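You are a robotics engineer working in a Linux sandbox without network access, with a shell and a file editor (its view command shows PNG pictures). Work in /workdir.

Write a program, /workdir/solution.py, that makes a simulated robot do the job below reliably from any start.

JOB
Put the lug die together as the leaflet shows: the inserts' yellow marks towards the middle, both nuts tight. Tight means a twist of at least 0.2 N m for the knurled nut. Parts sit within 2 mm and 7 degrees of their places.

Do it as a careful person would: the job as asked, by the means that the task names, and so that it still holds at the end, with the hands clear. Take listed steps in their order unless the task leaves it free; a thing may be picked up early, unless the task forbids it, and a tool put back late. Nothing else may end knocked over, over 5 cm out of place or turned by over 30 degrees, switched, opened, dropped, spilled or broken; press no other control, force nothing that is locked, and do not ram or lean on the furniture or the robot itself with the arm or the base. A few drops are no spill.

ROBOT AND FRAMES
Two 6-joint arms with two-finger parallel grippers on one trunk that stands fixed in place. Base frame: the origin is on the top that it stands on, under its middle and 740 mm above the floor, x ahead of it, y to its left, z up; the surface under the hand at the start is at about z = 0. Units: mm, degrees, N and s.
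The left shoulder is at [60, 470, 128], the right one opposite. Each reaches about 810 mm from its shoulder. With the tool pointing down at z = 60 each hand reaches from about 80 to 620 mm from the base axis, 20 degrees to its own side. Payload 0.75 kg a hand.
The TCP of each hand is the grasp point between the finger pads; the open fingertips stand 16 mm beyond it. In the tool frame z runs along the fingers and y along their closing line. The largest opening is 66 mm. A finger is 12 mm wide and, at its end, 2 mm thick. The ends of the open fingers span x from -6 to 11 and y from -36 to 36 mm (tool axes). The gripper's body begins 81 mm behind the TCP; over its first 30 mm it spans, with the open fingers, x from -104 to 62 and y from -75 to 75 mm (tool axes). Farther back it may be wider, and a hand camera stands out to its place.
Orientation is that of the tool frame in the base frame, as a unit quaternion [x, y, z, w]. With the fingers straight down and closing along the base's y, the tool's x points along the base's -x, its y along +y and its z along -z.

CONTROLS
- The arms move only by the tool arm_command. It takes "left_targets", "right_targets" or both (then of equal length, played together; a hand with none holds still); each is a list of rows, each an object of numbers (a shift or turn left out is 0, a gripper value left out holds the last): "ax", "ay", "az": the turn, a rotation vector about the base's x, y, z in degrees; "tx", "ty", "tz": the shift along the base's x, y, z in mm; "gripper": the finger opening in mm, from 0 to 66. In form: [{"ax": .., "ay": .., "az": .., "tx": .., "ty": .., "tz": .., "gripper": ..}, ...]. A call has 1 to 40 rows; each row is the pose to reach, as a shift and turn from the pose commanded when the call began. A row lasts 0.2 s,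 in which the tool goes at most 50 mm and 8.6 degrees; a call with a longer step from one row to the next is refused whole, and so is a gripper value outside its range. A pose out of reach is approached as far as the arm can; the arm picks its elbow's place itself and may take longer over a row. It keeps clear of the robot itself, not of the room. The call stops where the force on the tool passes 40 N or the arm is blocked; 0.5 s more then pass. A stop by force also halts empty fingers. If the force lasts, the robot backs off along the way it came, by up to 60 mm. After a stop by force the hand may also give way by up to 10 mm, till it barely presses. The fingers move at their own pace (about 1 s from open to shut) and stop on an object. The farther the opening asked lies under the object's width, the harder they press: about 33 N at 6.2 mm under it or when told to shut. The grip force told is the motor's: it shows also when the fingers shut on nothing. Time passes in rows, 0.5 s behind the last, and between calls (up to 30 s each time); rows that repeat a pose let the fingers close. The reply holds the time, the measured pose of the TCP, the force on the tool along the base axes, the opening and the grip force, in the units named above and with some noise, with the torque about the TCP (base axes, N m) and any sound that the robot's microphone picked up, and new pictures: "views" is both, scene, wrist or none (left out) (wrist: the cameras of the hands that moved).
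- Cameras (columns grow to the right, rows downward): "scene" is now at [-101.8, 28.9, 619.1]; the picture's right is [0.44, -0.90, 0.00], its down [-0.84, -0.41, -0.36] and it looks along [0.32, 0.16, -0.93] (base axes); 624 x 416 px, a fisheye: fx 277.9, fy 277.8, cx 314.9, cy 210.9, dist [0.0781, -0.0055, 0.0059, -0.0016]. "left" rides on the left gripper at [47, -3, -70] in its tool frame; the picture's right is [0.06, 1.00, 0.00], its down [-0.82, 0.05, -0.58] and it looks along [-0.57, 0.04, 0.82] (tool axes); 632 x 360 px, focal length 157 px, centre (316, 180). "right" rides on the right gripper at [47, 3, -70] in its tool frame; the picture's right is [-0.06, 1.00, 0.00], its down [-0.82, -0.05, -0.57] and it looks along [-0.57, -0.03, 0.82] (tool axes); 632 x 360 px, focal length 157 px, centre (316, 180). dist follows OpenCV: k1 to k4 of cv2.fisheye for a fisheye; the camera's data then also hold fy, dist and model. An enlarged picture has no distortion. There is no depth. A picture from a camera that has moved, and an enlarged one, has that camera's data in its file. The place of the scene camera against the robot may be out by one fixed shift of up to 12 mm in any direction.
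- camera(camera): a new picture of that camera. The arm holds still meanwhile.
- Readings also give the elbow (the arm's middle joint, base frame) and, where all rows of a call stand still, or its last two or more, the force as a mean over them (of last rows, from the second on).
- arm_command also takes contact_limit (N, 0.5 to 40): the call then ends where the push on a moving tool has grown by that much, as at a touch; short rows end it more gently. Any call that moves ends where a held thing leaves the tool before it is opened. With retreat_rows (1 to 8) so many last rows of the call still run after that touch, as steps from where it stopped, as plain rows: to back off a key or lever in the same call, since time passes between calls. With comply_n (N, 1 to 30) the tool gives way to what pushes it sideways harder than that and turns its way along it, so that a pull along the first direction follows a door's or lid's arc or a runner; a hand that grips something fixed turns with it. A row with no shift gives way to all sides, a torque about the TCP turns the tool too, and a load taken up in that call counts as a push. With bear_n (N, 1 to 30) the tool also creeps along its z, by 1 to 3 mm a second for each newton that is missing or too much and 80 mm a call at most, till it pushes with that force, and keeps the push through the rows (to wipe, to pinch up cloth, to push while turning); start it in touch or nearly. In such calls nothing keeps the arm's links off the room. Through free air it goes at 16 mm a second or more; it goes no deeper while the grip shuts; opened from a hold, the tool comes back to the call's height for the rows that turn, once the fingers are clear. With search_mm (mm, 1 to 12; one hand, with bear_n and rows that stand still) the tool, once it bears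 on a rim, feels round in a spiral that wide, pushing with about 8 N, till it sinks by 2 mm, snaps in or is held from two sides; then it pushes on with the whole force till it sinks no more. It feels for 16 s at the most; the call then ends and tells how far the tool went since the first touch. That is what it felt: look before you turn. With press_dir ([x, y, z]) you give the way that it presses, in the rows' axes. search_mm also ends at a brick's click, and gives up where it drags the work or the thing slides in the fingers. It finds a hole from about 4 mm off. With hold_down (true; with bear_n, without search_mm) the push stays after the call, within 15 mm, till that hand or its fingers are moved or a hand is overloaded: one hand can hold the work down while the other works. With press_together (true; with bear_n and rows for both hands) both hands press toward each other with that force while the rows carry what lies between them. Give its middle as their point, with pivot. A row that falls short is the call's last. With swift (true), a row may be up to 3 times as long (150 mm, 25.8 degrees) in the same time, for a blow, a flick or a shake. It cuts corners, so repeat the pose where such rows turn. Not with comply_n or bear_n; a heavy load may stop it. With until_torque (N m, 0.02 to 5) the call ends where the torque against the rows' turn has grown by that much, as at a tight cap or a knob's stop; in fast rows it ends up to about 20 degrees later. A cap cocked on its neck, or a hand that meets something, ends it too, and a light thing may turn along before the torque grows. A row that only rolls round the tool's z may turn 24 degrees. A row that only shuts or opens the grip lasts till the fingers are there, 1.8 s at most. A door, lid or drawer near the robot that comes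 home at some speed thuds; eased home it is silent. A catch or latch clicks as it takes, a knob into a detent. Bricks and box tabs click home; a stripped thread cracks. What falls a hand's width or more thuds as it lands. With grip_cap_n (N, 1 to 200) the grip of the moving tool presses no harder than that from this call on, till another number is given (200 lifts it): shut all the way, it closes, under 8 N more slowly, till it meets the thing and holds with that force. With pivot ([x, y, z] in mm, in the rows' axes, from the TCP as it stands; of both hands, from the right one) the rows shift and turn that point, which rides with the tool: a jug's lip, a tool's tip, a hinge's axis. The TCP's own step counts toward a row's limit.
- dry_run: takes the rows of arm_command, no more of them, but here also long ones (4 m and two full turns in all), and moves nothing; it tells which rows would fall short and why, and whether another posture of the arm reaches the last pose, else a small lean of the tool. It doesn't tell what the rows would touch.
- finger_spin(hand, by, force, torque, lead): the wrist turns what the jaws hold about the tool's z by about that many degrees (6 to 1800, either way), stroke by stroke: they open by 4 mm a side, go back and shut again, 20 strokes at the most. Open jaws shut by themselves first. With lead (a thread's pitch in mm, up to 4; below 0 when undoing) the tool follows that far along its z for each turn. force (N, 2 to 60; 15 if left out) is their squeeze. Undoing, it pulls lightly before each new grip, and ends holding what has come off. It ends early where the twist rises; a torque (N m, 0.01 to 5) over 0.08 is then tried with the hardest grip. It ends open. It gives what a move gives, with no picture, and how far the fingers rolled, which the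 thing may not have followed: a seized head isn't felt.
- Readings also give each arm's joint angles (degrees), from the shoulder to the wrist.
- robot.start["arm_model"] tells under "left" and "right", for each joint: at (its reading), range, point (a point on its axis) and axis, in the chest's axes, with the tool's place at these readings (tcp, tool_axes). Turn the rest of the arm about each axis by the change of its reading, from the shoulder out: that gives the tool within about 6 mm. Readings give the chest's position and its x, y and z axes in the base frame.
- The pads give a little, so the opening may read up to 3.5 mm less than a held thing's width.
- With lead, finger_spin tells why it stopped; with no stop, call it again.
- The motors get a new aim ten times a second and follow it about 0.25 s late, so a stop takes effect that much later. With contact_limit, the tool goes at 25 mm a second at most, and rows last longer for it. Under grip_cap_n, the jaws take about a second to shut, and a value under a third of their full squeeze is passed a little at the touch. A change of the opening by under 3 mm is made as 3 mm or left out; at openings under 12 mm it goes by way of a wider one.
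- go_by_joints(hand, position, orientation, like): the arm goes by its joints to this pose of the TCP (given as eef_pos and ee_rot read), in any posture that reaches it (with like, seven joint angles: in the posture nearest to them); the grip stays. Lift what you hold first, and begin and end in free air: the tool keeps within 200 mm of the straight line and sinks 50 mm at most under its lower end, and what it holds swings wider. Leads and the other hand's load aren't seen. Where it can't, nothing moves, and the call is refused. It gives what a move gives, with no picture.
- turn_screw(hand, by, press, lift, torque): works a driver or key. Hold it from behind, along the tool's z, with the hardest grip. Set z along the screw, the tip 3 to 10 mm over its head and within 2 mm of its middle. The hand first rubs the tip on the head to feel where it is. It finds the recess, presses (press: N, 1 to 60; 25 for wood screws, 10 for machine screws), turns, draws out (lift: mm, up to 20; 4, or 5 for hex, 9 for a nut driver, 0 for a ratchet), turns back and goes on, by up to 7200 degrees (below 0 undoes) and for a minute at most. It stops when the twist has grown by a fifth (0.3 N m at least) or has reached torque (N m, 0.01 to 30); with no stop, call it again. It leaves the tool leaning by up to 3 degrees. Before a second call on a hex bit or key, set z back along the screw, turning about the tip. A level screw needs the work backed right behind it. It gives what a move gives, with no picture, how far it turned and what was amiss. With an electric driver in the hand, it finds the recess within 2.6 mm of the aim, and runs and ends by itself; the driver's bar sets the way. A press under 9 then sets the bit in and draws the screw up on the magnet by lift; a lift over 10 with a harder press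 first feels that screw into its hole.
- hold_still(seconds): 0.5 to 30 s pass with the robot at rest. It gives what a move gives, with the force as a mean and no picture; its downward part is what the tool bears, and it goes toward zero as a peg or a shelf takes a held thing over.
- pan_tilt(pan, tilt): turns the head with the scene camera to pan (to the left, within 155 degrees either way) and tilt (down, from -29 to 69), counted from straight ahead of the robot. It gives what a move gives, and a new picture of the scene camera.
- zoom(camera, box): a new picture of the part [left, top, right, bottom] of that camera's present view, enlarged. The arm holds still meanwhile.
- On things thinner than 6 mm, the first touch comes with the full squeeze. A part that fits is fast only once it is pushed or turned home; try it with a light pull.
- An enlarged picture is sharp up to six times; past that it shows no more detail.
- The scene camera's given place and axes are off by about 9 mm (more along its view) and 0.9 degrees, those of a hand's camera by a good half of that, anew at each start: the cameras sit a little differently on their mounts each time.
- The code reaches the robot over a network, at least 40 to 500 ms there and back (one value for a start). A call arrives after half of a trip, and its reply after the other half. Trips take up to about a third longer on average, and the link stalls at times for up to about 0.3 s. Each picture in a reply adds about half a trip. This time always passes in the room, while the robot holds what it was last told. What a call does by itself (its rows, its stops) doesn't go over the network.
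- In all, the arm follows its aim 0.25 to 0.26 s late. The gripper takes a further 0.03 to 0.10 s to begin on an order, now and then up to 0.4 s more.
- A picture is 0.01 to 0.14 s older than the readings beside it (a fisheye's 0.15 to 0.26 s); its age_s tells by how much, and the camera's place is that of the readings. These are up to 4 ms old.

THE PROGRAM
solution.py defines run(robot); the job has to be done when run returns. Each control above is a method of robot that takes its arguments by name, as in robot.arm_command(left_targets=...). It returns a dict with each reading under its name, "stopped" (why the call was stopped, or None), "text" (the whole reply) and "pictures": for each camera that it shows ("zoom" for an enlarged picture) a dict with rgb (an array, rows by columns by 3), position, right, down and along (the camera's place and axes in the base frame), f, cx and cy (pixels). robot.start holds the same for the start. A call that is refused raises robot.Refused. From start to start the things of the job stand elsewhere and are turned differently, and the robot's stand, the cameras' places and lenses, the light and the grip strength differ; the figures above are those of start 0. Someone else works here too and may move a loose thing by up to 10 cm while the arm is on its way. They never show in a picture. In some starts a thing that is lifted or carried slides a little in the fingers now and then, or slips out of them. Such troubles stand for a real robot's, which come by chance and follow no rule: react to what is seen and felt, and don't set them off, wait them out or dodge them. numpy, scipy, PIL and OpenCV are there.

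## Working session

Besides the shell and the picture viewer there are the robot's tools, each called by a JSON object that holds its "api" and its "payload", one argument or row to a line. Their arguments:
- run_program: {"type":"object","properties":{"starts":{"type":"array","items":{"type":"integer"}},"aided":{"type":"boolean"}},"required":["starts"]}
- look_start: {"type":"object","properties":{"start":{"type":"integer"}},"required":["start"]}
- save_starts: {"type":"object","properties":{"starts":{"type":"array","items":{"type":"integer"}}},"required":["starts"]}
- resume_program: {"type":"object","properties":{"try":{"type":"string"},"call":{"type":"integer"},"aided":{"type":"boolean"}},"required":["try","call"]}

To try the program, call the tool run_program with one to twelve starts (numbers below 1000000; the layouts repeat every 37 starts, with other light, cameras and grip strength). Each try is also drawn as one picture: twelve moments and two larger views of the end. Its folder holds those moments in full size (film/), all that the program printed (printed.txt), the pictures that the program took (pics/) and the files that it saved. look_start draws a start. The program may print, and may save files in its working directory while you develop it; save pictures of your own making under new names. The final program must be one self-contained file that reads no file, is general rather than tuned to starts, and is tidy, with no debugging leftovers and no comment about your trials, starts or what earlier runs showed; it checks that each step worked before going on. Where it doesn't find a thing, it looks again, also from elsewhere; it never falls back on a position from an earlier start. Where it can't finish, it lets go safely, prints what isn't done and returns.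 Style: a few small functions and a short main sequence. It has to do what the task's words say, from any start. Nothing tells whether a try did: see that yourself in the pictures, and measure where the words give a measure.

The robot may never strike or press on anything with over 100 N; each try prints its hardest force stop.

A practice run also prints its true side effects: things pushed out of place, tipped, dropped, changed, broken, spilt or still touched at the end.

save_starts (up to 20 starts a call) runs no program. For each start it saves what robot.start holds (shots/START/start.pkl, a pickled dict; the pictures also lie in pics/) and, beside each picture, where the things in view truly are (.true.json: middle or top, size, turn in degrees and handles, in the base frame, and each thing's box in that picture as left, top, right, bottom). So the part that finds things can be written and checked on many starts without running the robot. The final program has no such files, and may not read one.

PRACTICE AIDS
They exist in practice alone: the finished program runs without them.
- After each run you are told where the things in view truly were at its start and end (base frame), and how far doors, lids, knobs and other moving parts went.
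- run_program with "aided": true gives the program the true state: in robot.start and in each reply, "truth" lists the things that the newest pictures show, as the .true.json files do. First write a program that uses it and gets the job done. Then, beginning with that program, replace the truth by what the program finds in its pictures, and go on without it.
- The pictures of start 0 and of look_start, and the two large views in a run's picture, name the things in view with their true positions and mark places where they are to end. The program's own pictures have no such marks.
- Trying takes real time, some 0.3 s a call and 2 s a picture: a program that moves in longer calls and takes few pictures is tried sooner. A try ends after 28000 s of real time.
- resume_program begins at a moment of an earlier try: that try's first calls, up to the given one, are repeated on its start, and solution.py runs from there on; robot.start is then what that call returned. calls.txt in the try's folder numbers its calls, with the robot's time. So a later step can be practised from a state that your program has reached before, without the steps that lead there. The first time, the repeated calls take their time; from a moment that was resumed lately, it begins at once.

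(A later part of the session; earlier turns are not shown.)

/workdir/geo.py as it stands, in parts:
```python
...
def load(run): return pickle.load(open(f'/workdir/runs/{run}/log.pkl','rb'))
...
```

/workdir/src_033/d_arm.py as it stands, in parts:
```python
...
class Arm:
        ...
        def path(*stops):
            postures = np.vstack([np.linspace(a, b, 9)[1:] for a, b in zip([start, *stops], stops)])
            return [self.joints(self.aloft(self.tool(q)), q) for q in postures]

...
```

```bash
cd /workdir && cat src/a_geometry.py src/c_vision.py; ls runs | tail -20
```

```text
"""Puts the lug die together in the leaflet's order.

The head camera maps the table, each arm is calibrated by looking at a large part, and every
pick and placement is aimed by fitting edge models of the parts to the hand camera's pictures.
Units are mm and degrees; a pose is a 4 x 4 matrix, and a part's frame lies in its underside.
"""
from contextlib import suppress
from dataclasses import dataclass
from itertools import groupby, product

import cv2
import numpy as np
from numpy.linalg import inv, norm
from scipy.optimize import least_squares
from scipy.spatial.transform import Rotation


class Trouble(Exception):
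    """A step did not go as intended."""


# ---------------------------------------------------------------- poses

def frame(position=(0, 0, 0), turn=(0, 0, 0)):
    pose = np.eye(4)
    pose[:3, :3] = cv2.Rodrigues(np.radians(np.array(turn, float)))[0]
    pose[:3, 3] = position
    return pose


def at(x=0, y=0, z=0, yaw=0):
    return frame((x, y, z), (0, 0, yaw))


def twist(six):
    return frame(six[:3], six[3:])


def untwist(pose):
    return np.r_[pose[:3, 3], np.degrees(cv2.Rodrigues(pose[:3, :3].copy())[0].ravel())]


def apply(pose, points):
    return np.asarray(points, float) @ pose[:3, :3].T + pose[:3, 3]


def between(start, end):
    """Shift and turn from one pose to another, in the outer frame's axes."""
    return np.r_[end[:3, 3] - start[:3, 3], untwist(end @ inv(start))[3:]]


def shifted(pose, six):
    out = frame(turn=six[3:]) @ pose
    out[:3, 3] = pose[:3, 3] + six[:3]
    return out


def raised(pose, height):
    return at(z=height) @ pose


def beyond(vector, zone):
    """What is left of the vector outside a zone round nought."""
    return vector * max(0, 1 - zone / (norm(vector) + 1e-9))


def level(pose, z=0):
    return at(pose[0, 3], pose[1, 3], z, np.degrees(np.arctan2(pose[1, 0], pose[0, 0])))


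DOWN = frame(turn=(0, 180, 0))


# ---------------------------------------------------------------- shapes

def line(a, b, step=2.0):
    """Edge samples as rows of point and direction."""
    a, b = np.array(a, float), np.array(b, float)
    n = max(2, round(norm(b - a) / step))
    return np.c_[a + np.outer((np.arange(n) + .5) / n, b - a), np.tile((b - a) / norm(b - a), (n, 1))]


def ring(x, y, z, r):
    a = np.linspace(0, 2 * np.pi, int(16 + 2 * r), endpoint=False)
    return np.c_[x + r * np.cos(a), y + r * np.sin(a), z + 0 * a, -np.sin(a), np.cos(a), 0 * a]


def corners(z, length, width, x=0, y=0):
    return [(x + i * length / 2, y + j * width / 2, z) for i, j in ((1, 1), (-1, 1), (-1, -1), (1, -1))]


def loop(points, step=2.0):
    return np.vstack([line(points[i - 1], point, step) for i, point in enumerate(points)])


def cuboid(length, width, height):
    low, high = corners(0, length, width), corners(height, length, width)
    return np.vstack([loop(low, 4), loop(high), *map(line, low, high)])


def block(x0, x1, y0, y1, z0, z1):
    """A convex solid: planes whose rows times (x, y, z, 1) are all negative inside."""
    return np.c_[np.r_[np.eye(3), -np.eye(3)], [-x1, -y1, -z1, x0, y0, z0]]


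def slab(length, width, height):
    return block(-length / 2, length / 2, -width / 2, width / 2, 0, height)


class Shape:
    """Edges, convex solids, and upright rods given as (x, y, z0, z1, r0, r1)."""

    def __init__(self, edges=(), solids=(), rods=()):
        self.edges = np.vstack([np.zeros((0, 6)), *edges])
        self.solids, self.rods = list(solids), list(rods)

    def __add__(self, other):
        return Shape([self.edges, other.edges], self.solids + other.solids, self.rods + other.rods)

    def moved(self, pose):
        edges = np.c_[apply(pose, self.edges[:, :3]), self.edges[:, 3:] @ pose[:3, :3].T]
        rods = [(*apply(pose, (x, y, z0)), apply(pose, (x, y, z1))[2], r0, r1)
                for x, y, z0, z1, r0, r1 in self.rods]
        return Shape([edges], [planes @ inv(pose) for planes in self.solids], rods)

    def points(self):
        """Points all over the edges and rods."""
        rings = [ring(x, y, z0 + t * (z1 - z0), r0 + t * (r1 - r0))[::2] for x, y, z0, z1, r0, r1 in self.rods
                 for t in np.linspace(0, 1, int((z1 - z0) / 8) + 2)]
        return np.vstack([self.edges, *rings])[:, :3]

    def outline(self, eye):
        """The edges, and the rods' flanks as seen from the eye."""
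        out = [self.edges]
        for x, y, z0, z1, r0, r1 in self.rods:
            cos = (r0 + (r1 - r0) * (eye[2] - z0) / (z1 - z0)) / (np.hypot(eye[0] - x, eye[1] - y) + 1e-6)
            for side in (1, -1) if abs(cos) < .97 else ():
                a = np.arctan2(eye[1] - y, eye[0] - x) + side * np.arccos(cos)
                out.append(line((x + r0 * np.cos(a), y + r0 * np.sin(a), z0),
                                (x + r1 * np.cos(a), y + r1 * np.sin(a), z1), 1.5))
        return np.vstack(out)

    def hides(self, points, eye, slack=.2):
        rays = eye - points + 1e-7
        hidden = np.zeros(len(points), bool)
        for planes in self.solids:
            rate = rays @ planes[:, :3].T
            t = -(points @ planes[:, :3].T + planes[:, 3] + slack) / rate
            hidden |= np.where(rate < 0, t, 0).max(1) < np.where(rate > 0, t, 1).min(1)
        for x, y, z0, z1, r0, r1 in self.rods:
            a, b = (z0 + slack - points[:, 2]) / rays[:, 2], (z1 - slack - points[:, 2]) / rays[:, 2]
            first, last = np.maximum(np.minimum(a, b), 0), np.minimum(np.maximum(a, b), 1)
            off = points[:, :2] - (x, y)
            t = np.clip(-(off * rays[:, :2]).sum(1) / (rays[:, :2] ** 2).sum(1), first, last)
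            radius = r0 + (r1 - r0) * (points[:, 2] + t * rays[:, 2] - z0) / (z1 - z0) - slack
            hidden |= (first < last) & (norm(off + t[:, None] * rays[:, :2], axis=1) < radius)
        return hidden

    def distance(self, points):
        """About how near the points come to the solids; negative inside."""
        return min((points @ planes[:, :3].T + planes[:, 3]).max(1).min(initial=99) for planes in self.solids)


def plate(length, width, height, *edges, rods=()):
    return Shape([cuboid(length, width, height), *edges], [slab(length, width, height)], rods)


def turned(*steps, rings=()):
    """A round part from (z0, z1, r0, r1) sections and (z, r) rims."""
    return Shape([ring(0, 0, z, r) for z, r in rings], rods=[(0, 0, *step) for step in steps])


TIP, PAD = 15.5, 3.0  # the fingertips' z and the pads' middle x, in the tool frame


def fingers(gap, margin=0.0):
    solids = []
    for s in (1, -1):
        planes = np.array([(0, -s, 0, gap / 2), (0, s, .43, -gap / 2 - 1.5 - .43 * TIP), (0, s, 0, -gap / 2 - 25),
                           (1, 0, .2, -8.5 - .2 * TIP), (-1, 0, .36, -2.5 - .36 * TIP), (0, 0, 1, -TIP), (0, 0, -1, -85)])
        solids.append(planes / norm(planes[:, :3], axis=1, keepdims=True) - (0, 0, 0, margin))
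    return Shape(solids=solids)


PALM = Shape(solids=[block(-36, 34, -60, 60, -85, -48), block(-28, 28, -75, 75, -112, -80),
                     block(28, 62, -14, 14, -100, -66), block(-104, -28, -32, 32, -150, -103),
                     block(-36, 36, -36, 36, -240, -110)])


# ---------------------------------------------------------------- fitting shapes to pictures

def camera_pose(picture):
    pose = frame(picture['position'])
    u, _, v = np.linalg.svd(np.c_[picture['right'], picture['down'], picture['along']])
    pose[:3, :3] = u @ v
    return pose


class View:
    """A pinhole picture, its camera's pose, and the (shape, pose) pairs that may block the sight."""

    def __init__(self, picture, pose, blockers=()):
        self.rgb, self.f, self.pose, self.blockers = picture['rgb'], picture['f'], pose, list(blockers)
        self.centre = np.array([picture['cx'], picture['cy']]) - .5
        self.gradients = {}

    def project(self, points):
        local = apply(inv(self.pose), points)
        return local[..., :2] / np.maximum(local[..., 2:], 1e-3) * self.f + self.centre

    def ray(self, pixel):
        ray = self.pose[:3, :3] @ np.r_[(pixel - self.centre) / self.f, 1]
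        return ray / norm(ray)

    def ground(self, pixel, z):
        ray = self.ray(pixel)
        return self.pose[:3, 3] + ray * (z - self.pose[2, 3]) / ray[2]

    def contrast(self, pixels, normals, blur):
        """Edge strength across each normal, at a row of pixels for each."""
        if blur not in self.gradients:
            image = cv2.GaussianBlur(np.log(self.rgb.astype('f4') + 30), (0, 0), blur)
            self.gradients[blur] = [cv2.Sobel(image, cv2.CV_32F, *d, scale=5 * blur) for d in ((1, 0), (0, 1))]
        gx, gy = (cv2.remap(g, pixels.astype('f4'), None, cv2.INTER_LINEAR) for g in self.gradients[blur])
        nx, ny = normals.T.astype('f4')[..., None, None]
        return np.maximum(norm(gx * nx + gy * ny, axis=2) - .7 * norm(gx * ny - gy * nx, axis=2), 0)

    def visible(self, shape, pose):
        """The shape's edge points that show, with their pixels and the edges' normals there."""
        eye = self.pose[:3, 3]
        edges = shape.outline(apply(inv(pose), eye))
        pixels = self.project(apply(pose, edges[:, :3]))
        keep = ((pixels > 3) & (pixels < np.array(self.rgb.shape[1::-1]) - 4)).all(1)
        for other, place in [(shape, pose), *self.blockers]:
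            keep[keep] = ~other.hides(apply(inv(place) @ pose, edges[keep, :3]), apply(inv(place), eye))
        edges, pixels = edges[keep], pixels[keep]
        along = self.project(apply(pose, edges[:, :3] + .1 * edges[:, 3:])) - pixels
        return edges[:, :3], pixels, along[:, ::-1] * (1, -1) / (norm(along, axis=1, keepdims=True) + 1e-9)

    def nearest_edges(self, pixels, normals, reach):
        """For each pixel, the offset along its normal to an edge of the picture, and a weight."""
        t = np.linspace(-reach, reach, 2 * int(min(reach * 1.5, 20)) + 1)
        g = self.contrast(pixels[:, None] + t[:, None] * normals[:, None], normals, 1.0 if reach < 7 else 1.5)
        peak = (g[:, 1:-1] >= g[:, :-2]) & (g[:, 1:-1] > g[:, 2:])
        k = np.argmax(peak * g[:, 1:-1] / (g[:, 1:-1] + 2.5) * np.exp(-1.5 * (t[1:-1] / reach) ** 2), 1)
        i = np.arange(len(k))
        a, b, c = g[i, k], g[i, k + 1], g[i, k + 2]
        offset = t[k + 1] + (t[1] - t[0]) * np.clip((a - c) / np.minimum(2 * (a - 2 * b + c), -1e-6), -.5, .5)
        return offset, peak[i, k] * np.clip((b - .4) / 2, 0, 1)

    def sweep(self, shape, pose, reach, yaws=(0,)):
        """Slides the shape over the picture by up to reach mm; gives the pose that meets most edges."""
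        eye = self.pose[:3, 3]
        span = reach * self.f / apply(inv(self.pose), pose[:3, 3])[2]
        blur = max(1.5, round(span / 16))
        slides = np.array(list(product(np.arange(-span, span + .1, blur), repeat=2)))
        slides = slides[norm(slides, axis=1) <= span]
        best, found = -1, pose
        for yaw in yaws:
            _, pixels, normals = self.visible(shape, pose @ at(yaw=yaw))
            if len(pixels) < 5:
                continue
            thin = slice(None, None, max(1, len(pixels) // 150))
            g = self.contrast(pixels[thin, None] + slides, normals[thin], blur)
            score = (g / (g + 2.5)).mean(0) * (1 - .15 * (norm(slides, axis=1) / span) ** 2)
            if score.max() > best:
                middle = pixels.mean(0)
                swing = np.degrees(np.cross(self.ray(middle), self.ray(middle + slides[score.argmax()])))
                best, found = score.max(), frame(eye, swing) @ frame(-eye) @ pose @ at(yaw=yaw)
        return found

    def fit(self, shape, prior, sigma, reach=0, yaws=(0,)):
        """The shape's pose near a prior (sigma: its doubt in the shape's axes), and the share of edges met."""
        pose = self.sweep(shape, prior, reach, yaws) if reach else prior
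        belief = np.diag(1 / np.square(sigma))
        grain = max(1, self.f / norm(pose[:3, 3] - self.pose[:3, 3]) / 4.5)
        for span in np.array([12, 8, 6, 4, 3, 3]) * grain:
            points, pixels, normals = self.visible(shape, pose)
            if len(points) < 5:
                return prior, 0.0
            offset, weight = self.nearest_edges(pixels, normals, span)
            slope = np.stack([((self.project(apply(pose @ twist(d * .01), points)) - pixels) * normals).sum(1) * 100
                              for d in np.eye(6)], 1)
            pull, step = belief @ untwist(inv(pose) @ prior), np.zeros(6)
            for scale in (span / 2, span / 3, span / 4, span / 4):
                w = weight / (1 + ((offset - slope @ step) / max(scale, .8 * grain)) ** 2) / max(2.5, span / 2 / grain) ** 2
                step = np.linalg.solve(slope.T @ (slope * w[:, None]) + belief, slope.T @ (w * offset) + pull)
            pose = pose @ twist(step)
        return pose, np.mean(weight * (np.abs(offset - slope @ step) < 1.5 * grain))

    def find(self, shape, prior, sigma, reach, enough):
        """Fits from guesses scattered round the prior until enough of the edges are met."""
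        scatter, best = np.random.default_rng(0), (prior, 0.0)
        for attempt in range(12):
            guess = prior @ twist(scatter.normal(size=6) * sigma * .5 * (attempt > 0))
            pose, _ = self.fit(shape, guess, sigma, reach, np.linspace(-.6, .6, 3) * sigma[5])
            best = max(best, self.fit(shape, pose, sigma, 3), key=lambda fit: fit[1])
            if best[1] > enough:
                break
        return best


# ---------------------------------------------------------------- mapping the table with the head camera

MAP_SCALE, MAP_FAR, MAP_NEAR, MAP_SIDE = 1.5, 660, -120, 500
ON_MAT = (20, 20, .05, .02, .02, 10)


def fisheye_pixel(picture, point):
    local = apply(inv(camera_pose(picture)), point)
    angle = np.arctan2(norm(local[:2]), local[2])
    angle *= 1 + sum(k * angle ** (2 * i + 2) for i, k in enumerate(picture['dist']))
    return np.array([picture['cx'], picture['cy']]) + picture['f'] * angle * local[:2] / norm(local[:2])


def photograph_table(robot, pan):
    """Enlarged pictures of the head camera, joined into one that looks straight down."""
    whole = robot.pan_tilt(pan=pan, tilt=64)['pictures']['scene']
    tiles, size = [], np.array(whole['rgb'].shape[1::-1])
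    for x, y in product((20, 230, 480), (-340, -110, 110, 350)):
        u, v = np.clip(fisheye_pixel(whole, (x, y, 0)), 53, size - 53).astype(int).tolist()
        tiles.append(robot.zoom(camera='scene', box=[u - 53, v - 53, u + 53, v + 53])['pictures']['zoom'])
    return join_tiles(tiles)


def join_tiles(tiles):
    x, y, z = tiles[0]['position']
    rgb = np.zeros((int((MAP_FAR - MAP_NEAR) * MAP_SCALE), int(2 * MAP_SIDE * MAP_SCALE), 3), 'u1')
    view = View(dict(rgb=rgb, f=z * MAP_SCALE, cx=(MAP_SIDE - y) * MAP_SCALE, cy=(MAP_FAR - x) * MAP_SCALE),
                at(x, y, z, 90) @ DOWN)
    square = corners(0, 300, 300, 250)
    for tile in tiles:
        source = View(tile, camera_pose(tile))
        warp = cv2.getPerspectiveTransform(source.project(square).astype('f4'), view.project(square).astype('f4'))
        cv2.warpPerspective(tile['rgb'], warp, rgb.shape[1::-1], rgb, cv2.INTER_LINEAR, cv2.BORDER_TRANSPARENT)
    return view


def warmth_of(view):
    """Log of red over blue, counted from the mat's."""
    logs = np.log(cv2.GaussianBlur(view.rgb.astype('f4'), (0, 0), 1) + 8)
    warmth = logs[..., 0] - logs[..., 2]
    return (warmth - np.median(warmth[::8, ::8])) * view.rgb.any(2)


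def blank(warmth, view, shape, pose, margin=2):
    hull = cv2.convexHull(view.project(apply(pose, shape.points())).astype('i4'))
    cv2.fillConvexPoly(warmth, hull, 0)
    cv2.polylines(warmth, [hull], True, 0, int(2 * margin * MAP_SCALE))


def find_leaflet(view, warmth):
    """The pose of the leaflet's foot: the near side of the one patch that is wider than any part."""
    wide = cv2.morphologyEx((warmth > .3).astype('u1'), cv2.MORPH_OPEN, np.ones((160, 160), 'u1'))
    wide[view.project((200, 0, 0))[1].astype(int):] = 0
    hull = cv2.approxPolyDP(cv2.convexHull(cv2.findNonZero(wide)), 8, True)[:, 0] if wide.any() else []
    points = [view.ground(pixel, 0) for pixel in hull]
    sides = [sorted((points[i - 1], b), key=lambda p: p[1]) for i, b in enumerate(points) if norm(points[i - 1] - b) > 300]
    if not sides:
        raise Trouble('the leaflet is not in sight')
    a, b = min(sides, key=lambda side: side[0][0] + side[1][0])
    guess = at(*(a + b) / 2, np.degrees(np.arctan2(a[0] - b[0], b[1] - a[1])))
    return level(view.fit(LEAFLET_RIM, guess, (20, 60, .05, .02, .02, 5), 70, range(-4, 5, 2))[0])


def likely_places(view, warmth, kind):
    """Poses, best first, at which a patch of the kind's size and colour shows."""
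    length, width, z = kind.face
    shrink = int(np.clip(width / 8, 1, 4))
    scale = view.f / (view.pose[2, 3] - z) / shrink
    patch = cv2.resize(((warmth > kind.tone[0]) & (warmth < kind.tone[1])).astype('f4'), None,
                       fx=1 / shrink, fy=1 / shrink, interpolation=cv2.INTER_AREA)
    half = int((np.hypot(length, width) / 2 + 6 + length / 25) * scale)
    v, u = np.mgrid[-half:half + 1, -half:half + 1] / scale
    yaws = [0] if kind.turns is ROUND else range(0, 180, 6)
    scores = []
    for a in np.radians(yaws):
        out = np.hypot(u, v) - width / 2 if kind.turns is ROUND else np.maximum(
            np.abs(v * np.cos(a) + u * np.sin(a)) - length / 2, np.abs(u * np.cos(a) - v * np.sin(a)) - width / 2)
        inside, around = out < 0, np.abs(out - 3.5 - length / 25) < 2
        scores.append(cv2.filter2D(patch, -1, (inside / inside.sum() - around / around.sum()).astype('f4')))
    best, which = np.max(scores, 0), np.argmax(scores, 0)
    for _ in range(kind.count + 4):
        _, score, _, (u, v) = cv2.minMaxLoc(best)
        if score < .5:
            return
        yield at(*view.ground((np.array([u, v]) + .5) * shrink - .5, z)[:2], 0, yaws[which[v, u]]), score
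        cv2.circle(best, (u, v), int(max(width, 14) * .8 * scale), 0, -1)


def find_parts(view, warmth, name, count):
    """Up to count parts of this kind; what is found is blanked out of the warmth picture."""
    kind, fits, found = KINDS[name], [], []
    yaws = (0,) if kind.turns is ROUND else (-4, -2, 0, 2, 4)
    for guess, score in likely_places(view, warmth, kind):
        for flip in (0, 180) if kind.turns is ONE_WAY else (0,):
            pose, met = view.fit(kind.shape, guess @ at(yaw=flip), ON_MAT, 3 + kind.face[0] / 10, yaws)
            fits.append((score + met, met, level(pose)))
    fits.sort(key=lambda fit: -fit[0])
    for total, met, pose in fits:
        apart = all(norm(pose[:3, 3] - thing.pose[:3, 3]) > max(kind.face[1], 10) for thing in found)
        if total > 1.42 and met > .55 and apart and len(found) < count:
            found.append(Thing(name, pose))
            blank(warmth, view, found[-1].shape, pose)
    return found


def head_camera_error(view, things):
    """The correction that puts the large parts flat on the mat and the pole's foot at the origin."""
    large = [thing for thing in things if thing.kind.face[0] >= 100]
    spots = np.array([view.fit(thing.kind.shape, thing.pose, (20, 20, 20, 1, 1, 5))[0][:3, 3] for thing in large])
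    rows = np.r_[np.c_[spots[:, :2], np.ones(len(spots))], np.diag([80, 80, .1])]
    slope_x, slope_y, height = np.linalg.lstsq(rows, np.r_[spots[:, 2], 0, 0, 0], rcond=None)[0]
    flatten = frame((0, 0, -height), np.degrees([-slope_y, slope_x, 0]))
    foot, met = view.fit(POLE_FOOT, inv(flatten), ON_MAT, 30)
    return frame(-apply(flatten, foot[:3, 3]) * (1, 1, 0) * (met > .4)) @ flatten


def follow_die(view, warmth, die):
    """Finds the partly built die again, near where it was."""
    fits = []
    for reach, yaws in ((4, (0,)), (110, range(-24, 25, 4))):
        pose, _ = view.fit(die.shape, die.pose, ON_MAT, reach, yaws)
        fits.append(view.fit(die.shape, pose, ON_MAT, 8, (-2, 0, 2)))
    pose, met = max(fits, key=lambda fit: fit[1])
    if met < .33:
        raise Trouble('the die is not in sight')
    die.place = level(pose)
    blank(warmth, view, die.shape, die.pose)
    return die


def read_table(view, wanted, die=None):
    """The leaflet's pose and the things on the mat; wanted tells how many of each kind to look for."""
    warmth = warmth_of(view)
    leaflet = find_leaflet(view, warmth)
    wall = cv2.morphologyEx((warmth > .3).astype('u1'), cv2.MORPH_OPEN, np.ones((1, 400), 'u1'))
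    warmth[wall > 0] = 0
    blank(warmth, view, LEAFLET, leaflet, 6)
    for shape in ROBOT:
        blank(warmth, view, shape, at(), 4)
    things = [follow_die(view, warmth, die)] if die else []
    for name, count in wanted.items():
        things += find_parts(view, warmth, name, count) if count > 0 else []
    return leaflet, things


031_start46
031_start47
031_start49
031_start56
032_start44
032_start45
032_start46
032_start49
033_start41
033_start48
033_start50
033_start51
033_start52
033_start53
033_start54
033_start55
033_start75
033_start81
033_start82
033_start84
```

```bash
cd /workdir && cat x6.py nx.py; grep -n "STEP 20" -A75 runs/033_start55/dev.txt | cut -c1-150 | head -120
```

```text
def rub2(arm, radius, force, yaw):
    phase = np.linspace(0, np.pi, 37)[1:]
    swing, ease = radius * np.sin(8 * phase), max(0, arm.pressing() - force) / 2.2
    arm.nudge(*np.c_[swing * np.cos(phase), swing * np.sin(phase), ease + 0 * phase, 0 * phase, 0 * phase, yaw * np.sin(5 * phase)])
def experiment(R):
    cell, seats = Cell(R), leaflet_steps()
    cell.attempt(cell.survey)
    for arm in cell.arms: cell.attempt(cell.calibrate, arm)
    rng = np.random.default_rng(int(R.start['left_eef_pos'][0] * 10))
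    VAR = {'A': ((4, 6, 8, 8), 5, 1), 'B': ((4, 6, 8, 8), 0, 1), 'C': ((4, 6, 8, 8), 2.5, 2.5)}
    def trials(seat, floor, n, off):
        pose = cell.base.pose @ seat.place
        for _ in range(3):
            arm = next((arm for arm in cell.arms if arm.load), None) or cell.fetch(seat.name, pose)
            cell.park(arm); part, held = arm.load
            cost, target = cell.best_turn(arm, part, pose, inv(held), cell.obstacles(pose), arm.mass)
            if cost < AWKWARD + 10: break
            cell.put_down(arm, pose)
        turn = inv(pose) @ target
        for t in range(n):
            v = 'ABC'[t % 3]; radii, force, yaw = VAR[v]; a = rng.uniform(0, 7)
            goal = cell.aim_at(arm, seat, turn) @ at(off * np.cos(a), off * np.sin(a))
            arm.move(raised(goal, max(seat.gates[0] + 12, arm.miss(goal)[2])))
            s = ''
            for r in (*radii, 0):
                h = arm.sink(goal, floor, seat.gates); s += ' %.0f' % h
                if h < floor + 1.5 or not r: break
                rub2(arm, r, force, yaw); s += ' r%d(%.0f,%.0fN)' % (r, arm.miss(goal)[2], arm.pressing())
            P('TRIAL', seat.name, v, s)
            arm.move(raised(goal, seat.gates[0] + 14))
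        cell.put_in(arm, seat, turn)
    try:
        cell.attempt(trials, seats[0], 38, 6, .7)
        cell.attempt(trials, seats[9], 4, 6, .4)
    except Exception: P(traceback.format_exc()[-500:])
from tr import *
run=sys.argv[1]; L=pickle.load(open(f'runs/{run}/log.pkl','rb')); byn={x[0]:x for x in L}
cell=load_state(sorted(glob.glob(f'runs/{run}/state*.pkl'))[-1])[0]
W=[(int(m[1]),int(m[2])) for m in re.finditer(r'\[(\d+)\]   WRING \S+ in (\d+)',open(f'runs/{run}/dev.txt').read())]
for n,c in W[int(sys.argv[2]):int(sys.argv[3])]:
    side='left' if 'left_targets' in byn[n][2] else 'right'; arm=cell.arms[side=='right']
    o=byn[n-c][3]; arm.read(o); T0=arm.tool(); q0=arm.q[5]
    nut=[t for t in things(o.get('truth',[])) if t['name']=='knurled nut' and norm(np.array(t['centre'][:2])-T0[:2,3])<25]
    s=f'{n} {side[0]} g{o[side+"_gripper_force"]:.0f} j5 {q0:.0f} tip {apply(T0,(0,0,TIP)).round(1)} gap {o[side+"_finger_gap"]} T0 {o[side+"_torque"][2]} F {(T0[:3,:3].T@o[side+"_wrist_force"]).round()} nut {[t["yaw"] for t in nut]}'
    for k in range(n-c+1,n+1):
        o=byn[k][3]; arm.read(o); d=apply(inv(T0),arm.tool()[:3,3])
        s+=f' | {abs(arm.q[5]-q0):.1f} ({d[0]:.1f},{d[1]:.1f}) {o[side+"_finger_gap"]} T{o[side+"_torque"][2]:.2f}'
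    print(s,[t['yaw'] for t in things(o.get('truth',[])) if t['name']=='knurled nut' and norm(np.array(t['centre'][:2])-T0[:2,3])<25])
469:[1653] ===== STEP 20 nut real 6169 robot 6065 sim 2836.5
470-[1660]   fit 205 locate met 0.80 n 581 f 503 [-0.36 -0.31 -0.28  0.13  0.02  0.22]
471-[1669]   sink -0.07 in 8 [ 0.06  1.13 -0.07 -0.38 -0.34 -0.09] F [-1.7, 6.3, -0.4] gate 
472-[1670]   grip 0 -> 26.6
473-[1672]   roll -160 T 0.04 [207.92  74.9   85.41]
474-[1674]   grip 37.0 -> 36.7
475-[1675]   roll 160 T 0.02 [209.18  75.61  85.53]
476-[1677]   grip 0 -> 26.6
477-[1679]   roll -160 T 0.05 [208.93  73.68  85.09]
478-[1681]   grip 37.0 -> 37.4
479-[1682]   roll 160 T 0.02 [208.85  74.31  88.4 ]
480-[1684]   grip 0 -> 25.9
481-[1686]   roll -160 T 0.01 [209.4   73.49  83.8 ]
482-[1688]   grip 37.0 -> 37.4
483-[1689]   roll 160 T 0.05 [208.1   75.32  84.15]
484-[1691]   grip 0 -> 25.6
485-[1693]   roll -159 T 0.05 [208.62  74.25  83.64]
486-[1695]   grip 37.0 -> 37.4
487-[1696]   roll 160 T 0.01 [207.63  75.24  84.63]
488-[1698]   grip 0 -> 25.9
489-[1700]   roll -160 T 0.04 [209.04  74.13  82.56]
490-[1702]   grip 37.0 -> 37.4
491-[1703]   roll 160 T 0.03 [207.52  75.29  82.7 ]
492-[1705]   grip 0 -> 25.9
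493-[1707]   roll -159 T 0.05 [208.5   74.3   81.61]
494-[1709]   grip 37.0 -> 37.4
495-[1710]   roll 160 T 0.04 [208.44  75.74  82.52]
496-[1712]   grip 0 -> 25.6
497-[1714]   !! arm_command stopped in row 28 (left hand): the torque grew by the amount asked; the commanded pose is now the measured one []
498-[1714]   roll -74 T 0.34 [208.4   73.36  79.74]
499-[1716]   grip 37.0 -> 37.4
500-[1717]   roll 160 T 0.00 [209.1   73.91  77.32]
501-[1721]   grip 0 -> 26.6
502-[1723]   roll 156 T 0.14 [208.91  73.34  81.88]
503-[1724]   roll 152 T 0.06 [208.71  72.91  81.9 ]
504-[1725]   roll 148 T 0.03 [208.39  72.18  81.83]
505-[1726]   roll 145 T 0.19 [208.3   72.05  81.85]
506-[1726]   WRING 0.19 in 4
507-[1728]   grip 37.0 -> 37.4
508-[1729]   roll 159 T 0.02 [207.99  73.93  81.62]
509-[1731]   grip 0 -> 26.6
510-[1733]   roll 158 T 0.18 [209.22  73.58  81.25]
511-[1734]   roll 153 T 0.10 [208.79  72.84  81.08]
512-[1735]   roll 149 T 0.01 [208.26  71.58  81.22]
513-[1735]   WRING 0.18 in 3
514-[1737]   grip 37.0 -> 36.7
515-[1738]   roll 160 T 0.05 [209.14  74.55  81.31]
516-[1739]   grip 0 -> 26.6
517-[1741]   roll 156 T 0.18 [208.79  73.8   81.03]
518-[1742]   roll 152 T 0.07 [208.7   73.14  81.08]
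519-[1743]   roll 148 T 0.01 [208.49  72.37  81.13]
520-[1743]   WRING 0.18 in 3
521-[1745]   grip 37.0 -> 36.7
522-[1746]   roll 160 T 0.02 [208.41  74.24  81.12]
523-[1747]   grip 0 -> 26.6
524-[1749]   roll 157 T 0.13 [209.03  74.19  81.25]
525-[1750]   roll 153 T 0.14 [208.92  73.35  81.18]
526-[1751]   roll 148 T 0.02 [208.3   72.39  81.13]
527-[1751]   WRING 0.14 in 3
528-[1753]   grip 37.0 -> 36.7
529-[1754]   roll 159 T 0.01 [209.01  74.02  81.22]
530-[1755]   grip 0 -> 26.6
531-[1757]   !! arm_command stopped in row 2 (left hand): the torque grew by the amount asked; the commanded pose is now the measured one []
532-[1757]   roll 157 T 0.19 [209.02  73.35  81.27]
533-[1759]   grip 37.0 -> 37.1
534-[1760]   roll 160 T 0.00 [208.71  74.69  82.17]
535-[1764]   grip 0 -> 26.6
536-[1766]   roll 156 T 0.01 [208.99  73.6   80.23]
537-[1767]   roll 153 T 0.06 [208.89  72.69  79.91]
538-[1768]   roll 149 T 0.23 [208.89  72.8   79.81]
539-[1769]   roll 145 T 0.29 [208.9   72.91  79.81]
540-[1769]   WRING 0.29 in 4
541-[1771]   grip 37.0 -> 37.4
542-[1772]   roll 160 T 0.01 [208.39  74.77  81.08]
543-[1773]   grip 0 -> 26.6
544-[1775]   roll 157 T 0.11 [208.91  74.2   81.13]
```

```bash
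cd /workdir && awk -F'[][]' '$2>=700 && $2<=870' runs/033_start53/dev.txt | cut -c1-220; ls runs/033_start53/fits | awk -F_ '$1>=700 && $1<=870' | grep jpg
```

```text
[705]   sink 13.88 in 12 [ 0.82  2.27 13.88  1.25 -0.36 -0.2 ] F [0.3, 0.6, 9.4] gate 1.9@-1.1 1.7@-1.1 1.4@-0.9 0.3@-1.1 0.3@-1.2 1.0@-1.6 1.1@-1.9 1.1@-2.0 1.2@-2.0 1.2@-2.1 2.4@-2.1 2.4@-2.1
[706]   rub 3 [ 1.63 -0.45 13.51  0.75 -0.51 -0.12] F [0.1, -0.8, 7.4]
[711]   sink 0.82 in 5 [ 0.56  0.1   0.82  0.42 -0.52 -0.09] F [2.7, 5.3, 13.9] gate 
[712]   grip 51.0 -> 50.7
[713] CHECK
[714]   fit 104 locate met 0.71 n 837 f 438 [ 0.19 -0.09  0.39 -0.3  -0.14 -0.08]
[714]   fit 105 locate_guest met 0.87 n 227 f 438 [ 0.03  0.19  0.48 -0.11 -0.32 -0.52]
[714] ===== STEP 12 insert real 1420 robot 1356 sim 1071.3
[714] PICK left insert [ 168.82  351.52 -164.45] lean 15 q [ 32. -17. 152.  17.  54.  37.] st 202
[721]   fit 106 locate met 0.87 n 239 f 926 [1.18 5.92 0.1  0.03 0.19 0.24]
[724]   sink 32.09 in 2 [-0.31  4.31 32.09  0.24  0.85 -0.34] F [-0.5, -0.9, 5.1] gate 
[724] TROUBLE fill Trouble the fingers do not get round the insert 
[724] RECOVER
[725]   grip 60.7 -> 60.0
[755] SURVEY 7 [('die', 256, -2, 88), ('pin', 115, -181, -107), ('was', 345, -285, 109), ('ins', 169, 358, -165), ('nut', 197, -353, 0), ('nut', 294, -396, 0), ('spr', 356, -117, 0)]
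[755] PICK left insert [ 168.81  357.67 -164.65] lean 15 q [ 30. -17. 153.  17.  55.  36.] st 199
[759]   fit 107 locate met 0.35 n 217 f 942 [ 2.78  2.93  0.23 -0.01  0.01  0.39]
[760]   fit 108 locate met 0.83 n 217 f 594 [ 2.76 12.37  0.26  0.01 -0.02  0.51]
[764]   sink 36.45 in 3 [ 2.27  9.32 36.45  0.31  0.44 -0.71] F [0.0, 0.6, 4.8] gate 
[764] TROUBLE fill Trouble the fingers do not get round the insert 
[764] RECOVER
[765]   grip 60.7 -> 60.0
[795] SURVEY 7 [('die', 256, -2, 88), ('pin', 115, -181, -107), ('was', 345, -285, 109), ('ins', 169, 357, -165), ('nut', 197, -353, 0), ('nut', 294, -396, 0), ('spr', 356, -117, 0)]
[795] PICK left insert [ 168.65  357.39 -164.65] lean 15 q [ 30. -17. 153.  17.  55.  36.] st 199
[799]   fit 109 locate met 0.35 n 217 f 936 [ 2.59  2.6   0.35 -0.01  0.02  0.48]
[800]   fit 110 locate met 0.86 n 219 f 594 [ 2.26 12.36  0.43  0.   -0.01  0.56]
[804]   sink 31.22 in 3 [ 1.98  5.97 31.22  0.05  0.08 -0.78] F [0.1, 1.6, 4.5] gate 
[804] TROUBLE fill Trouble the fingers do not get round the insert 
[804] RECOVER
[805]   grip 60.7 -> 60.2
[835] SURVEY 7 [('die', 256, -2, 88), ('pin', 115, -181, -107), ('was', 345, -285, 109), ('ins', 169, 357, -165), ('nut', 197, -353, 0), ('nut', 294, -396, 0), ('spr', 356, -117, 0)]
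[835] TROUBLE fill Trouble the insert cannot be brought to the die 
[835] RECOVER
[861] SURVEY 7 [('die', 256, -2, 88), ('pin', 115, -181, -107), ('was', 345, -285, 109), ('ins', 169, 357, -165), ('nut', 197, -353, 0), ('nut', 294, -396, 0), ('spr', 356, -117, 0)]
[861] PICK left insert [ 168.67  357.46 -164.58] lean 15 q [ 30. -17. 153.  17.  55.  36.] st 199
[865]   fit 111 locate met 0.36 n 221 f 936 [ 2.66  2.39  0.22 -0.01  0.    0.34]
[866]   fit 112 locate met 0.81 n 221 f 595 [ 2.64 12.    0.13  0.01 -0.01  0.33]
[869]   sink 38.53 in 2 [ 2.43  9.45 38.53 -0.1   0.44 -0.27] F [0.2, 0.3, 3.3] gate 
[869] TROUBLE fill Trouble the fingers do not get round the insert 
[869] , line 1433, in g
0714_104_locate.jpg
0714_105_locate_guest.jpg
0721_106_locate.jpg
0759_107_locate.jpg
0760_108_locate.jpg
0799_109_locate.jpg
0800_110_locate.jpg
0865_111_locate.jpg
0866_112_locate.jpg
```

```bash
cd /workdir && cat rb.py && python3 rb.py 033_start* 2>&1 | cut -c1-260 | tail -40; ls v | head -50
```

```text
import re,sys,collections
out=collections.defaultdict(list)
for run in sys.argv[1:]:
    name=None;s=''
    for l in open(f'runs/{run}/dev.txt'):
        if 'PUT ' in l:
            name=re.search(r'PUT (.*?) \[',l)[1]; s=''
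        elif name and '  hold' in l: s+=' |'
        elif name and '  sink' in l: s+=' %.0f'%float(re.search(r'sink (\S+)',l)[1])
        elif name and '  rub' in l: s+=' r'+re.search(r'rub (\S+)',l)[1]
        elif name and ('  grip' in l or 'TROUBLE' in l):
            out[name].append((run[-2:],s[2:]+(' TROUBLE' if 'TROUBLE' in l else ''))); name=None
for k,v in out.items():
    hard=[x for x in v if len(x[1].split())>1]
    print(k,len(v),'straight in:',len(v)-len(hard))
    for x in hard: print('    ',*x)
Traceback (most recent call last):
  File "/workdir/rb.py", line 5, in <module>
    for l in open(f'runs/{run}/dev.txt'):
             ~~~~^^^^^^^^^^^^^^^^^^^^^^^
FileNotFoundError: [Errno 2] No such file or directory: 'runs/033_start*/dev.txt'
a.png
b.png
c.png
k0.png
k1.png
```

```bash
cd /workdir && python3 rb.py $(cd runs; ls -d 033_start*) 2>&1 | cut -c1-260 | tail -60; python3 - <<'E'
import pickle,numpy as np
L=pickle.load(open('runs/033_start53/log.pkl','rb'))
for n,nm,k,o in L:
    if 714<n<=724 or 755<n<=764:
        print(n,nm,len(k.get('left_targets',[])),{a:round(b,1) for a,b in k.get('left_targets',[{}])[-1].items()},o.get('left_joint angles'),o.get('left_eef_pos'),o.get('time_s'))
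S=pickle.load(open('shots/0/start.pkl','rb')) if __import__('os').path.exists('shots/0/start.pkl') else None
print(S['arm_model']['left']['range'] if S else None)
E
sed -n 720,726p runs/033_start53/calls.txt | cut -c1-300
```

```text
     54  69 r4 50 r6 2
     55  50 r4 2
     81  48 r4 1
     82  50 r4 8 r6 2
ejector plate 12 straight in: 10
     50  34 r4 1
     53  31 r4 -0
ejector pin 50 straight in: 42
     48  9 | 9 | 10 | 9 | 2
     51  8 | 7 | 8 | 2
     52  5 | 5 | 4 | 4 | 11 | 5 | 6 | 12 TROUBLE
     52  5 | 5 | 12 | 5 | 11 | 4 | 5 | 11 TROUBLE
     52  4 | 5 | 5 | 5 | 3
     75  8 | 9 | 9 | 8 | 9 | 9 | 9 | 2
     81  8 | 8 | 8 | 1
     82  7 | 7 | 7 | 2
spring 24 straight in: 24
holder plate 12 straight in: 1
     41  15 r4 15 r6 14 r8 0
     48  14 r4 14 r6 0
     50  16 r4 2
     51  15 r4 15 r6 14 r8 0
     52  34 r4 15 r6 2
     53  15 r4 15 r6 14 r8 1
     54  16 r4 16 r6 16 r8 2
     55  16 r4 2
     75  33 r4 14 r6 14 r8 13 r4 -1
     82  14 r4 0
     84  15 r4 11 r6 1
runner block 12 straight in: 12
insert 28 straight in: 12
     41  6 r2 1
     50  18 r2 17 r3 17 r3 16 | 17 r2 16 r3 16 r3 16 | 18 r2 17 r3 17 r3 17 | 17 r2 16 r3 16 r3 16 | 18 r2 17 r3 17 r3 17 | 17 r2 17 r3 17 r3 17 | 18 r2 18 r3 18 r3 17 | TROUBLE
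     50  17 r2 16 r3 16 r3 16 | 16 r2 15 r3 15 r3 15 | 17 r2 16 r3 16 r3 16 | 15 r2 15 r3 15 r3 15 | 16 r2 16 r3 16 r3 15 | TROUBLE
     50  17 r2 16 r3 16 r3 17 | 16 r2 16 r3 16 r3 16 | 17 r2 16 r3 16 r3 16 | 15 r2 15 r3 15 r3 15 | 16 r2 15 r3 15 r3 15 | 16 r2 16 r3 15 r3 15 | 17 r2 17 r3 17 r3 17 | 14 r2 14 r3 14 r3 14 TROUBLE
     51  17 r2 13 r3 13 r3 13 | 6 r2 2
     51  16 r2 16 r3 16 r3 16 | 16 r2 13 r3 13 r3 13 | 1
     52  17 r2 16 r3 15 r3 16 | 1
     53  16 r2 14 r3 1
     55  14 r2 14 r3 14 r3 13 | 13 r2 13 r3 14 r3 14 | 17 r2 17 r3 15 r3 14 | 13 r2 14 r3 14 r3 14 | 13 r2 13 r3 13 r3 13 | 13 r2 13 r3 13 r3 13 | 18 r2 15 r3 14 r3 14 | 13 r2 13 r3 13 r3 13 TROUBLE
     55  14 r2 1
     55  16 r2 16 r3 16 r3 15 | 16 r2 16 r3 15 r3 15 | 16 r2 16 r3 15 r3 14 | 17 r2 16 r3 16 r3 15 | 16 r2 15 r3 14 r3 14 | 15 r2 14 r3 13 r3 14 | 14 r2 8 r3 7 r3 6 | TROUBLE
     75  15 r2 -0
     75  15 r2 16 r3 15 r3 15 | 16 r2 16 r3 16 r3 16 | 16 r2 15 r3 15 r3 15 | 16 r2 16 r3 16 r3 15 | 16 r2 15 r3 12 r3 12 | 13 r2 13 r3 12 r3 12 | 13 r2 12 r3 12 r3 12 | 1
     82  6 r2 1
     82  14 r2 12 r3 -1
     84  13 r2 13 r3 13 r3 13 | 0
sprue cone 10 straight in: 8
     41  10 | 2
     75  11 | 11 | 2
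core pin 20 straight in: 15
     51  11 | 11 | 11 | 11 | 11 | 2
     75  9 | 1
     75  10 | 2
     82  10 | 2
     84  11 | 2
washer 20 straight in: 20
nut 20 straight in: 18
     41  4 r4 4 r6 3
     81  10 r4 -0
715 arm_command 0 {} [1.4, -19.6, 0.0, 103.9, 3.1, 95.2, 0.9] [315.4, 452.9, 261.0] 1072.9
716 arm_command 0 {} [1.4, -19.6, 0.0, 103.9, 3.1, 95.2, 0.9] [315.4, 452.9, 261.0] 1078.7
717 arm_command 0 {} [1.4, -19.6, 0.0, 103.9, 3.1, 95.2, 0.9] [315.4, 452.9, 261.0] 1080.0
718 arm_command 3 {'tx': 0.0, 'ty': 0.0, 'tz': 0.0, 'ax': 0.0, 'ay': 0.0, 'az': 0.0} [1.4, -19.6, 0.0, 103.9, 3.1, 95.2, 0.9] [315.4, 452.9, 261.0] 1081.2
719 arm_command 18 {'tx': -119.4, 'ty': -122.9, 'tz': -130.5, 'ax': -3.8, 'ay': 17.2, 'az': 15.8, 'gripper': 51.0} [30.2, -23.3, 0.0, 133.7, 15.1, 78.8, 41.8] [196.6, 331.5, 132.0] 1085.5
720 arm_command 8 {'tx': -31.0, 'ty': 17.0, 'tz': -75.4, 'ax': 1.2, 'ay': -0.1, 'az': 0.8} [31.2, -22.0, 0.0, 148.2, 16.1, 64.0, 39.3] [165.7, 348.2, 60.3] 1087.3
721 zoom 0 {} None None None
722 arm_command 3 {'tx': -1.5, 'ty': -4.5, 'tz': -8.4, 'ax': 0.3, 'ay': -0.7, 'az': 0.4} [31.8, -21.9, 0.0, 148.3, 15.8, 63.9, 39.9] [164.0, 347.8, 59.2] 1088.3
723 arm_command 2 {'tx': 0.3, 'ty': -2.1, 'tz': -8.0, 'ax': 0.1, 'ay': -0.1, 'az': 0.2} [31.8, -21.9, 0.0, 148.4, 15.8, 63.9, 39.9] [163.9, 347.9, 59.1] 1089.2
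724 arm_command 2 {'tx': 0.4, 'ty': -2.1, 'tz': -8.0, 'ax': 0.1, 'ay': -0.1, 'az': 0.2} [31.8, -21.8, 0.0, 148.4, 15.8, 63.9, 39.9] [163.8, 348.0, 58.9] 1090.0
756 arm_command 3 {'tx': 0.0, 'ty': 0.0, 'tz': 0.0, 'ax': 0.0, 'ay': 0.0, 'az': 0.0} [1.4, -19.7, 0.0, 103.6, 3.0, 95.0, 0.7] [317.0, 453.1, 262.7] 1114.0
757 arm_command 18 {'tx': -124.8, 'ty': -113.6, 'tz': -132.6, 'ax': -4.0, 'ay': 17.7, 'az': 15.6, 'gripper': 51.0} [28.7, -25.5, 0.0, 135.2, 14.8, 79.5, 40.0] [191.3, 341.1, 132.0] 1118.3
758 arm_command 8 {'tx': -25.7, 'ty': 13.5, 'tz': -75.3, 'ax': 1.3, 'ay': 0.2, 'az': 1.0} [30.1, -23.2, 0.0, 147.7, 15.1, 65.9, 38.9] [167.5, 352.9, 66.1] 1120.1
759 zoom 0 {} None None None
760 zoom 0 {} None None None
761 arm_command 4 {'tx': -2.8, 'ty': -9.8, 'tz': -14.0, 'ax': -0.2, 'ay': -0.3, 'az': 0.7} [30.2, -23.0, 0.0, 147.9, 15.2, 65.5, 38.9] [166.8, 352.6, 64.7] 1121.5
762 arm_command 2 {'tx': -1.3, 'ty': -5.0, 'tz': -8.0, 'ax': 0.1, 'ay': 0.0, 'az': 0.3} [30.4, -22.8, 0.0, 148.0, 15.2, 65.2, 38.9] [166.7, 352.3, 63.7] 1122.3
763 arm_command 2 {'tx': -1.2, 'ty': -4.9, 'tz': -8.0, 'ax': 0.1, 'ay': 0.0, 'az': 0.3} [30.4, -22.8, 0.0, 148.0, 15.2, 65.2, 38.9] [166.6, 352.4, 63.5] 1123.2
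764 arm_command 2 {'tx': -1.1, 'ty': -4.9, 'tz': -8.0, 'ax': 0.1, 'ay': 0.0, 'az': 0.3} [30.4, -22.8, 0.0, 148.0, 15.2, 65.2, 38.9] [166.4, 352.5, 63.4] 1124.0
[[-175.0, 175.0], [-104.0, 70.0], [0.0, 0.0], [2.0, 178.0], [-175.0, 175.0], [-105.0, 126.0], [-175.0, 175.0]]
720 1087.3 s arm_command
721 1087.4 s zoom
722 1088.3 s arm_command
723 1089.2 s arm_command
724 1090.0 s arm_command
725 1091.4 s arm_command
726 1093.3 s arm_command
```

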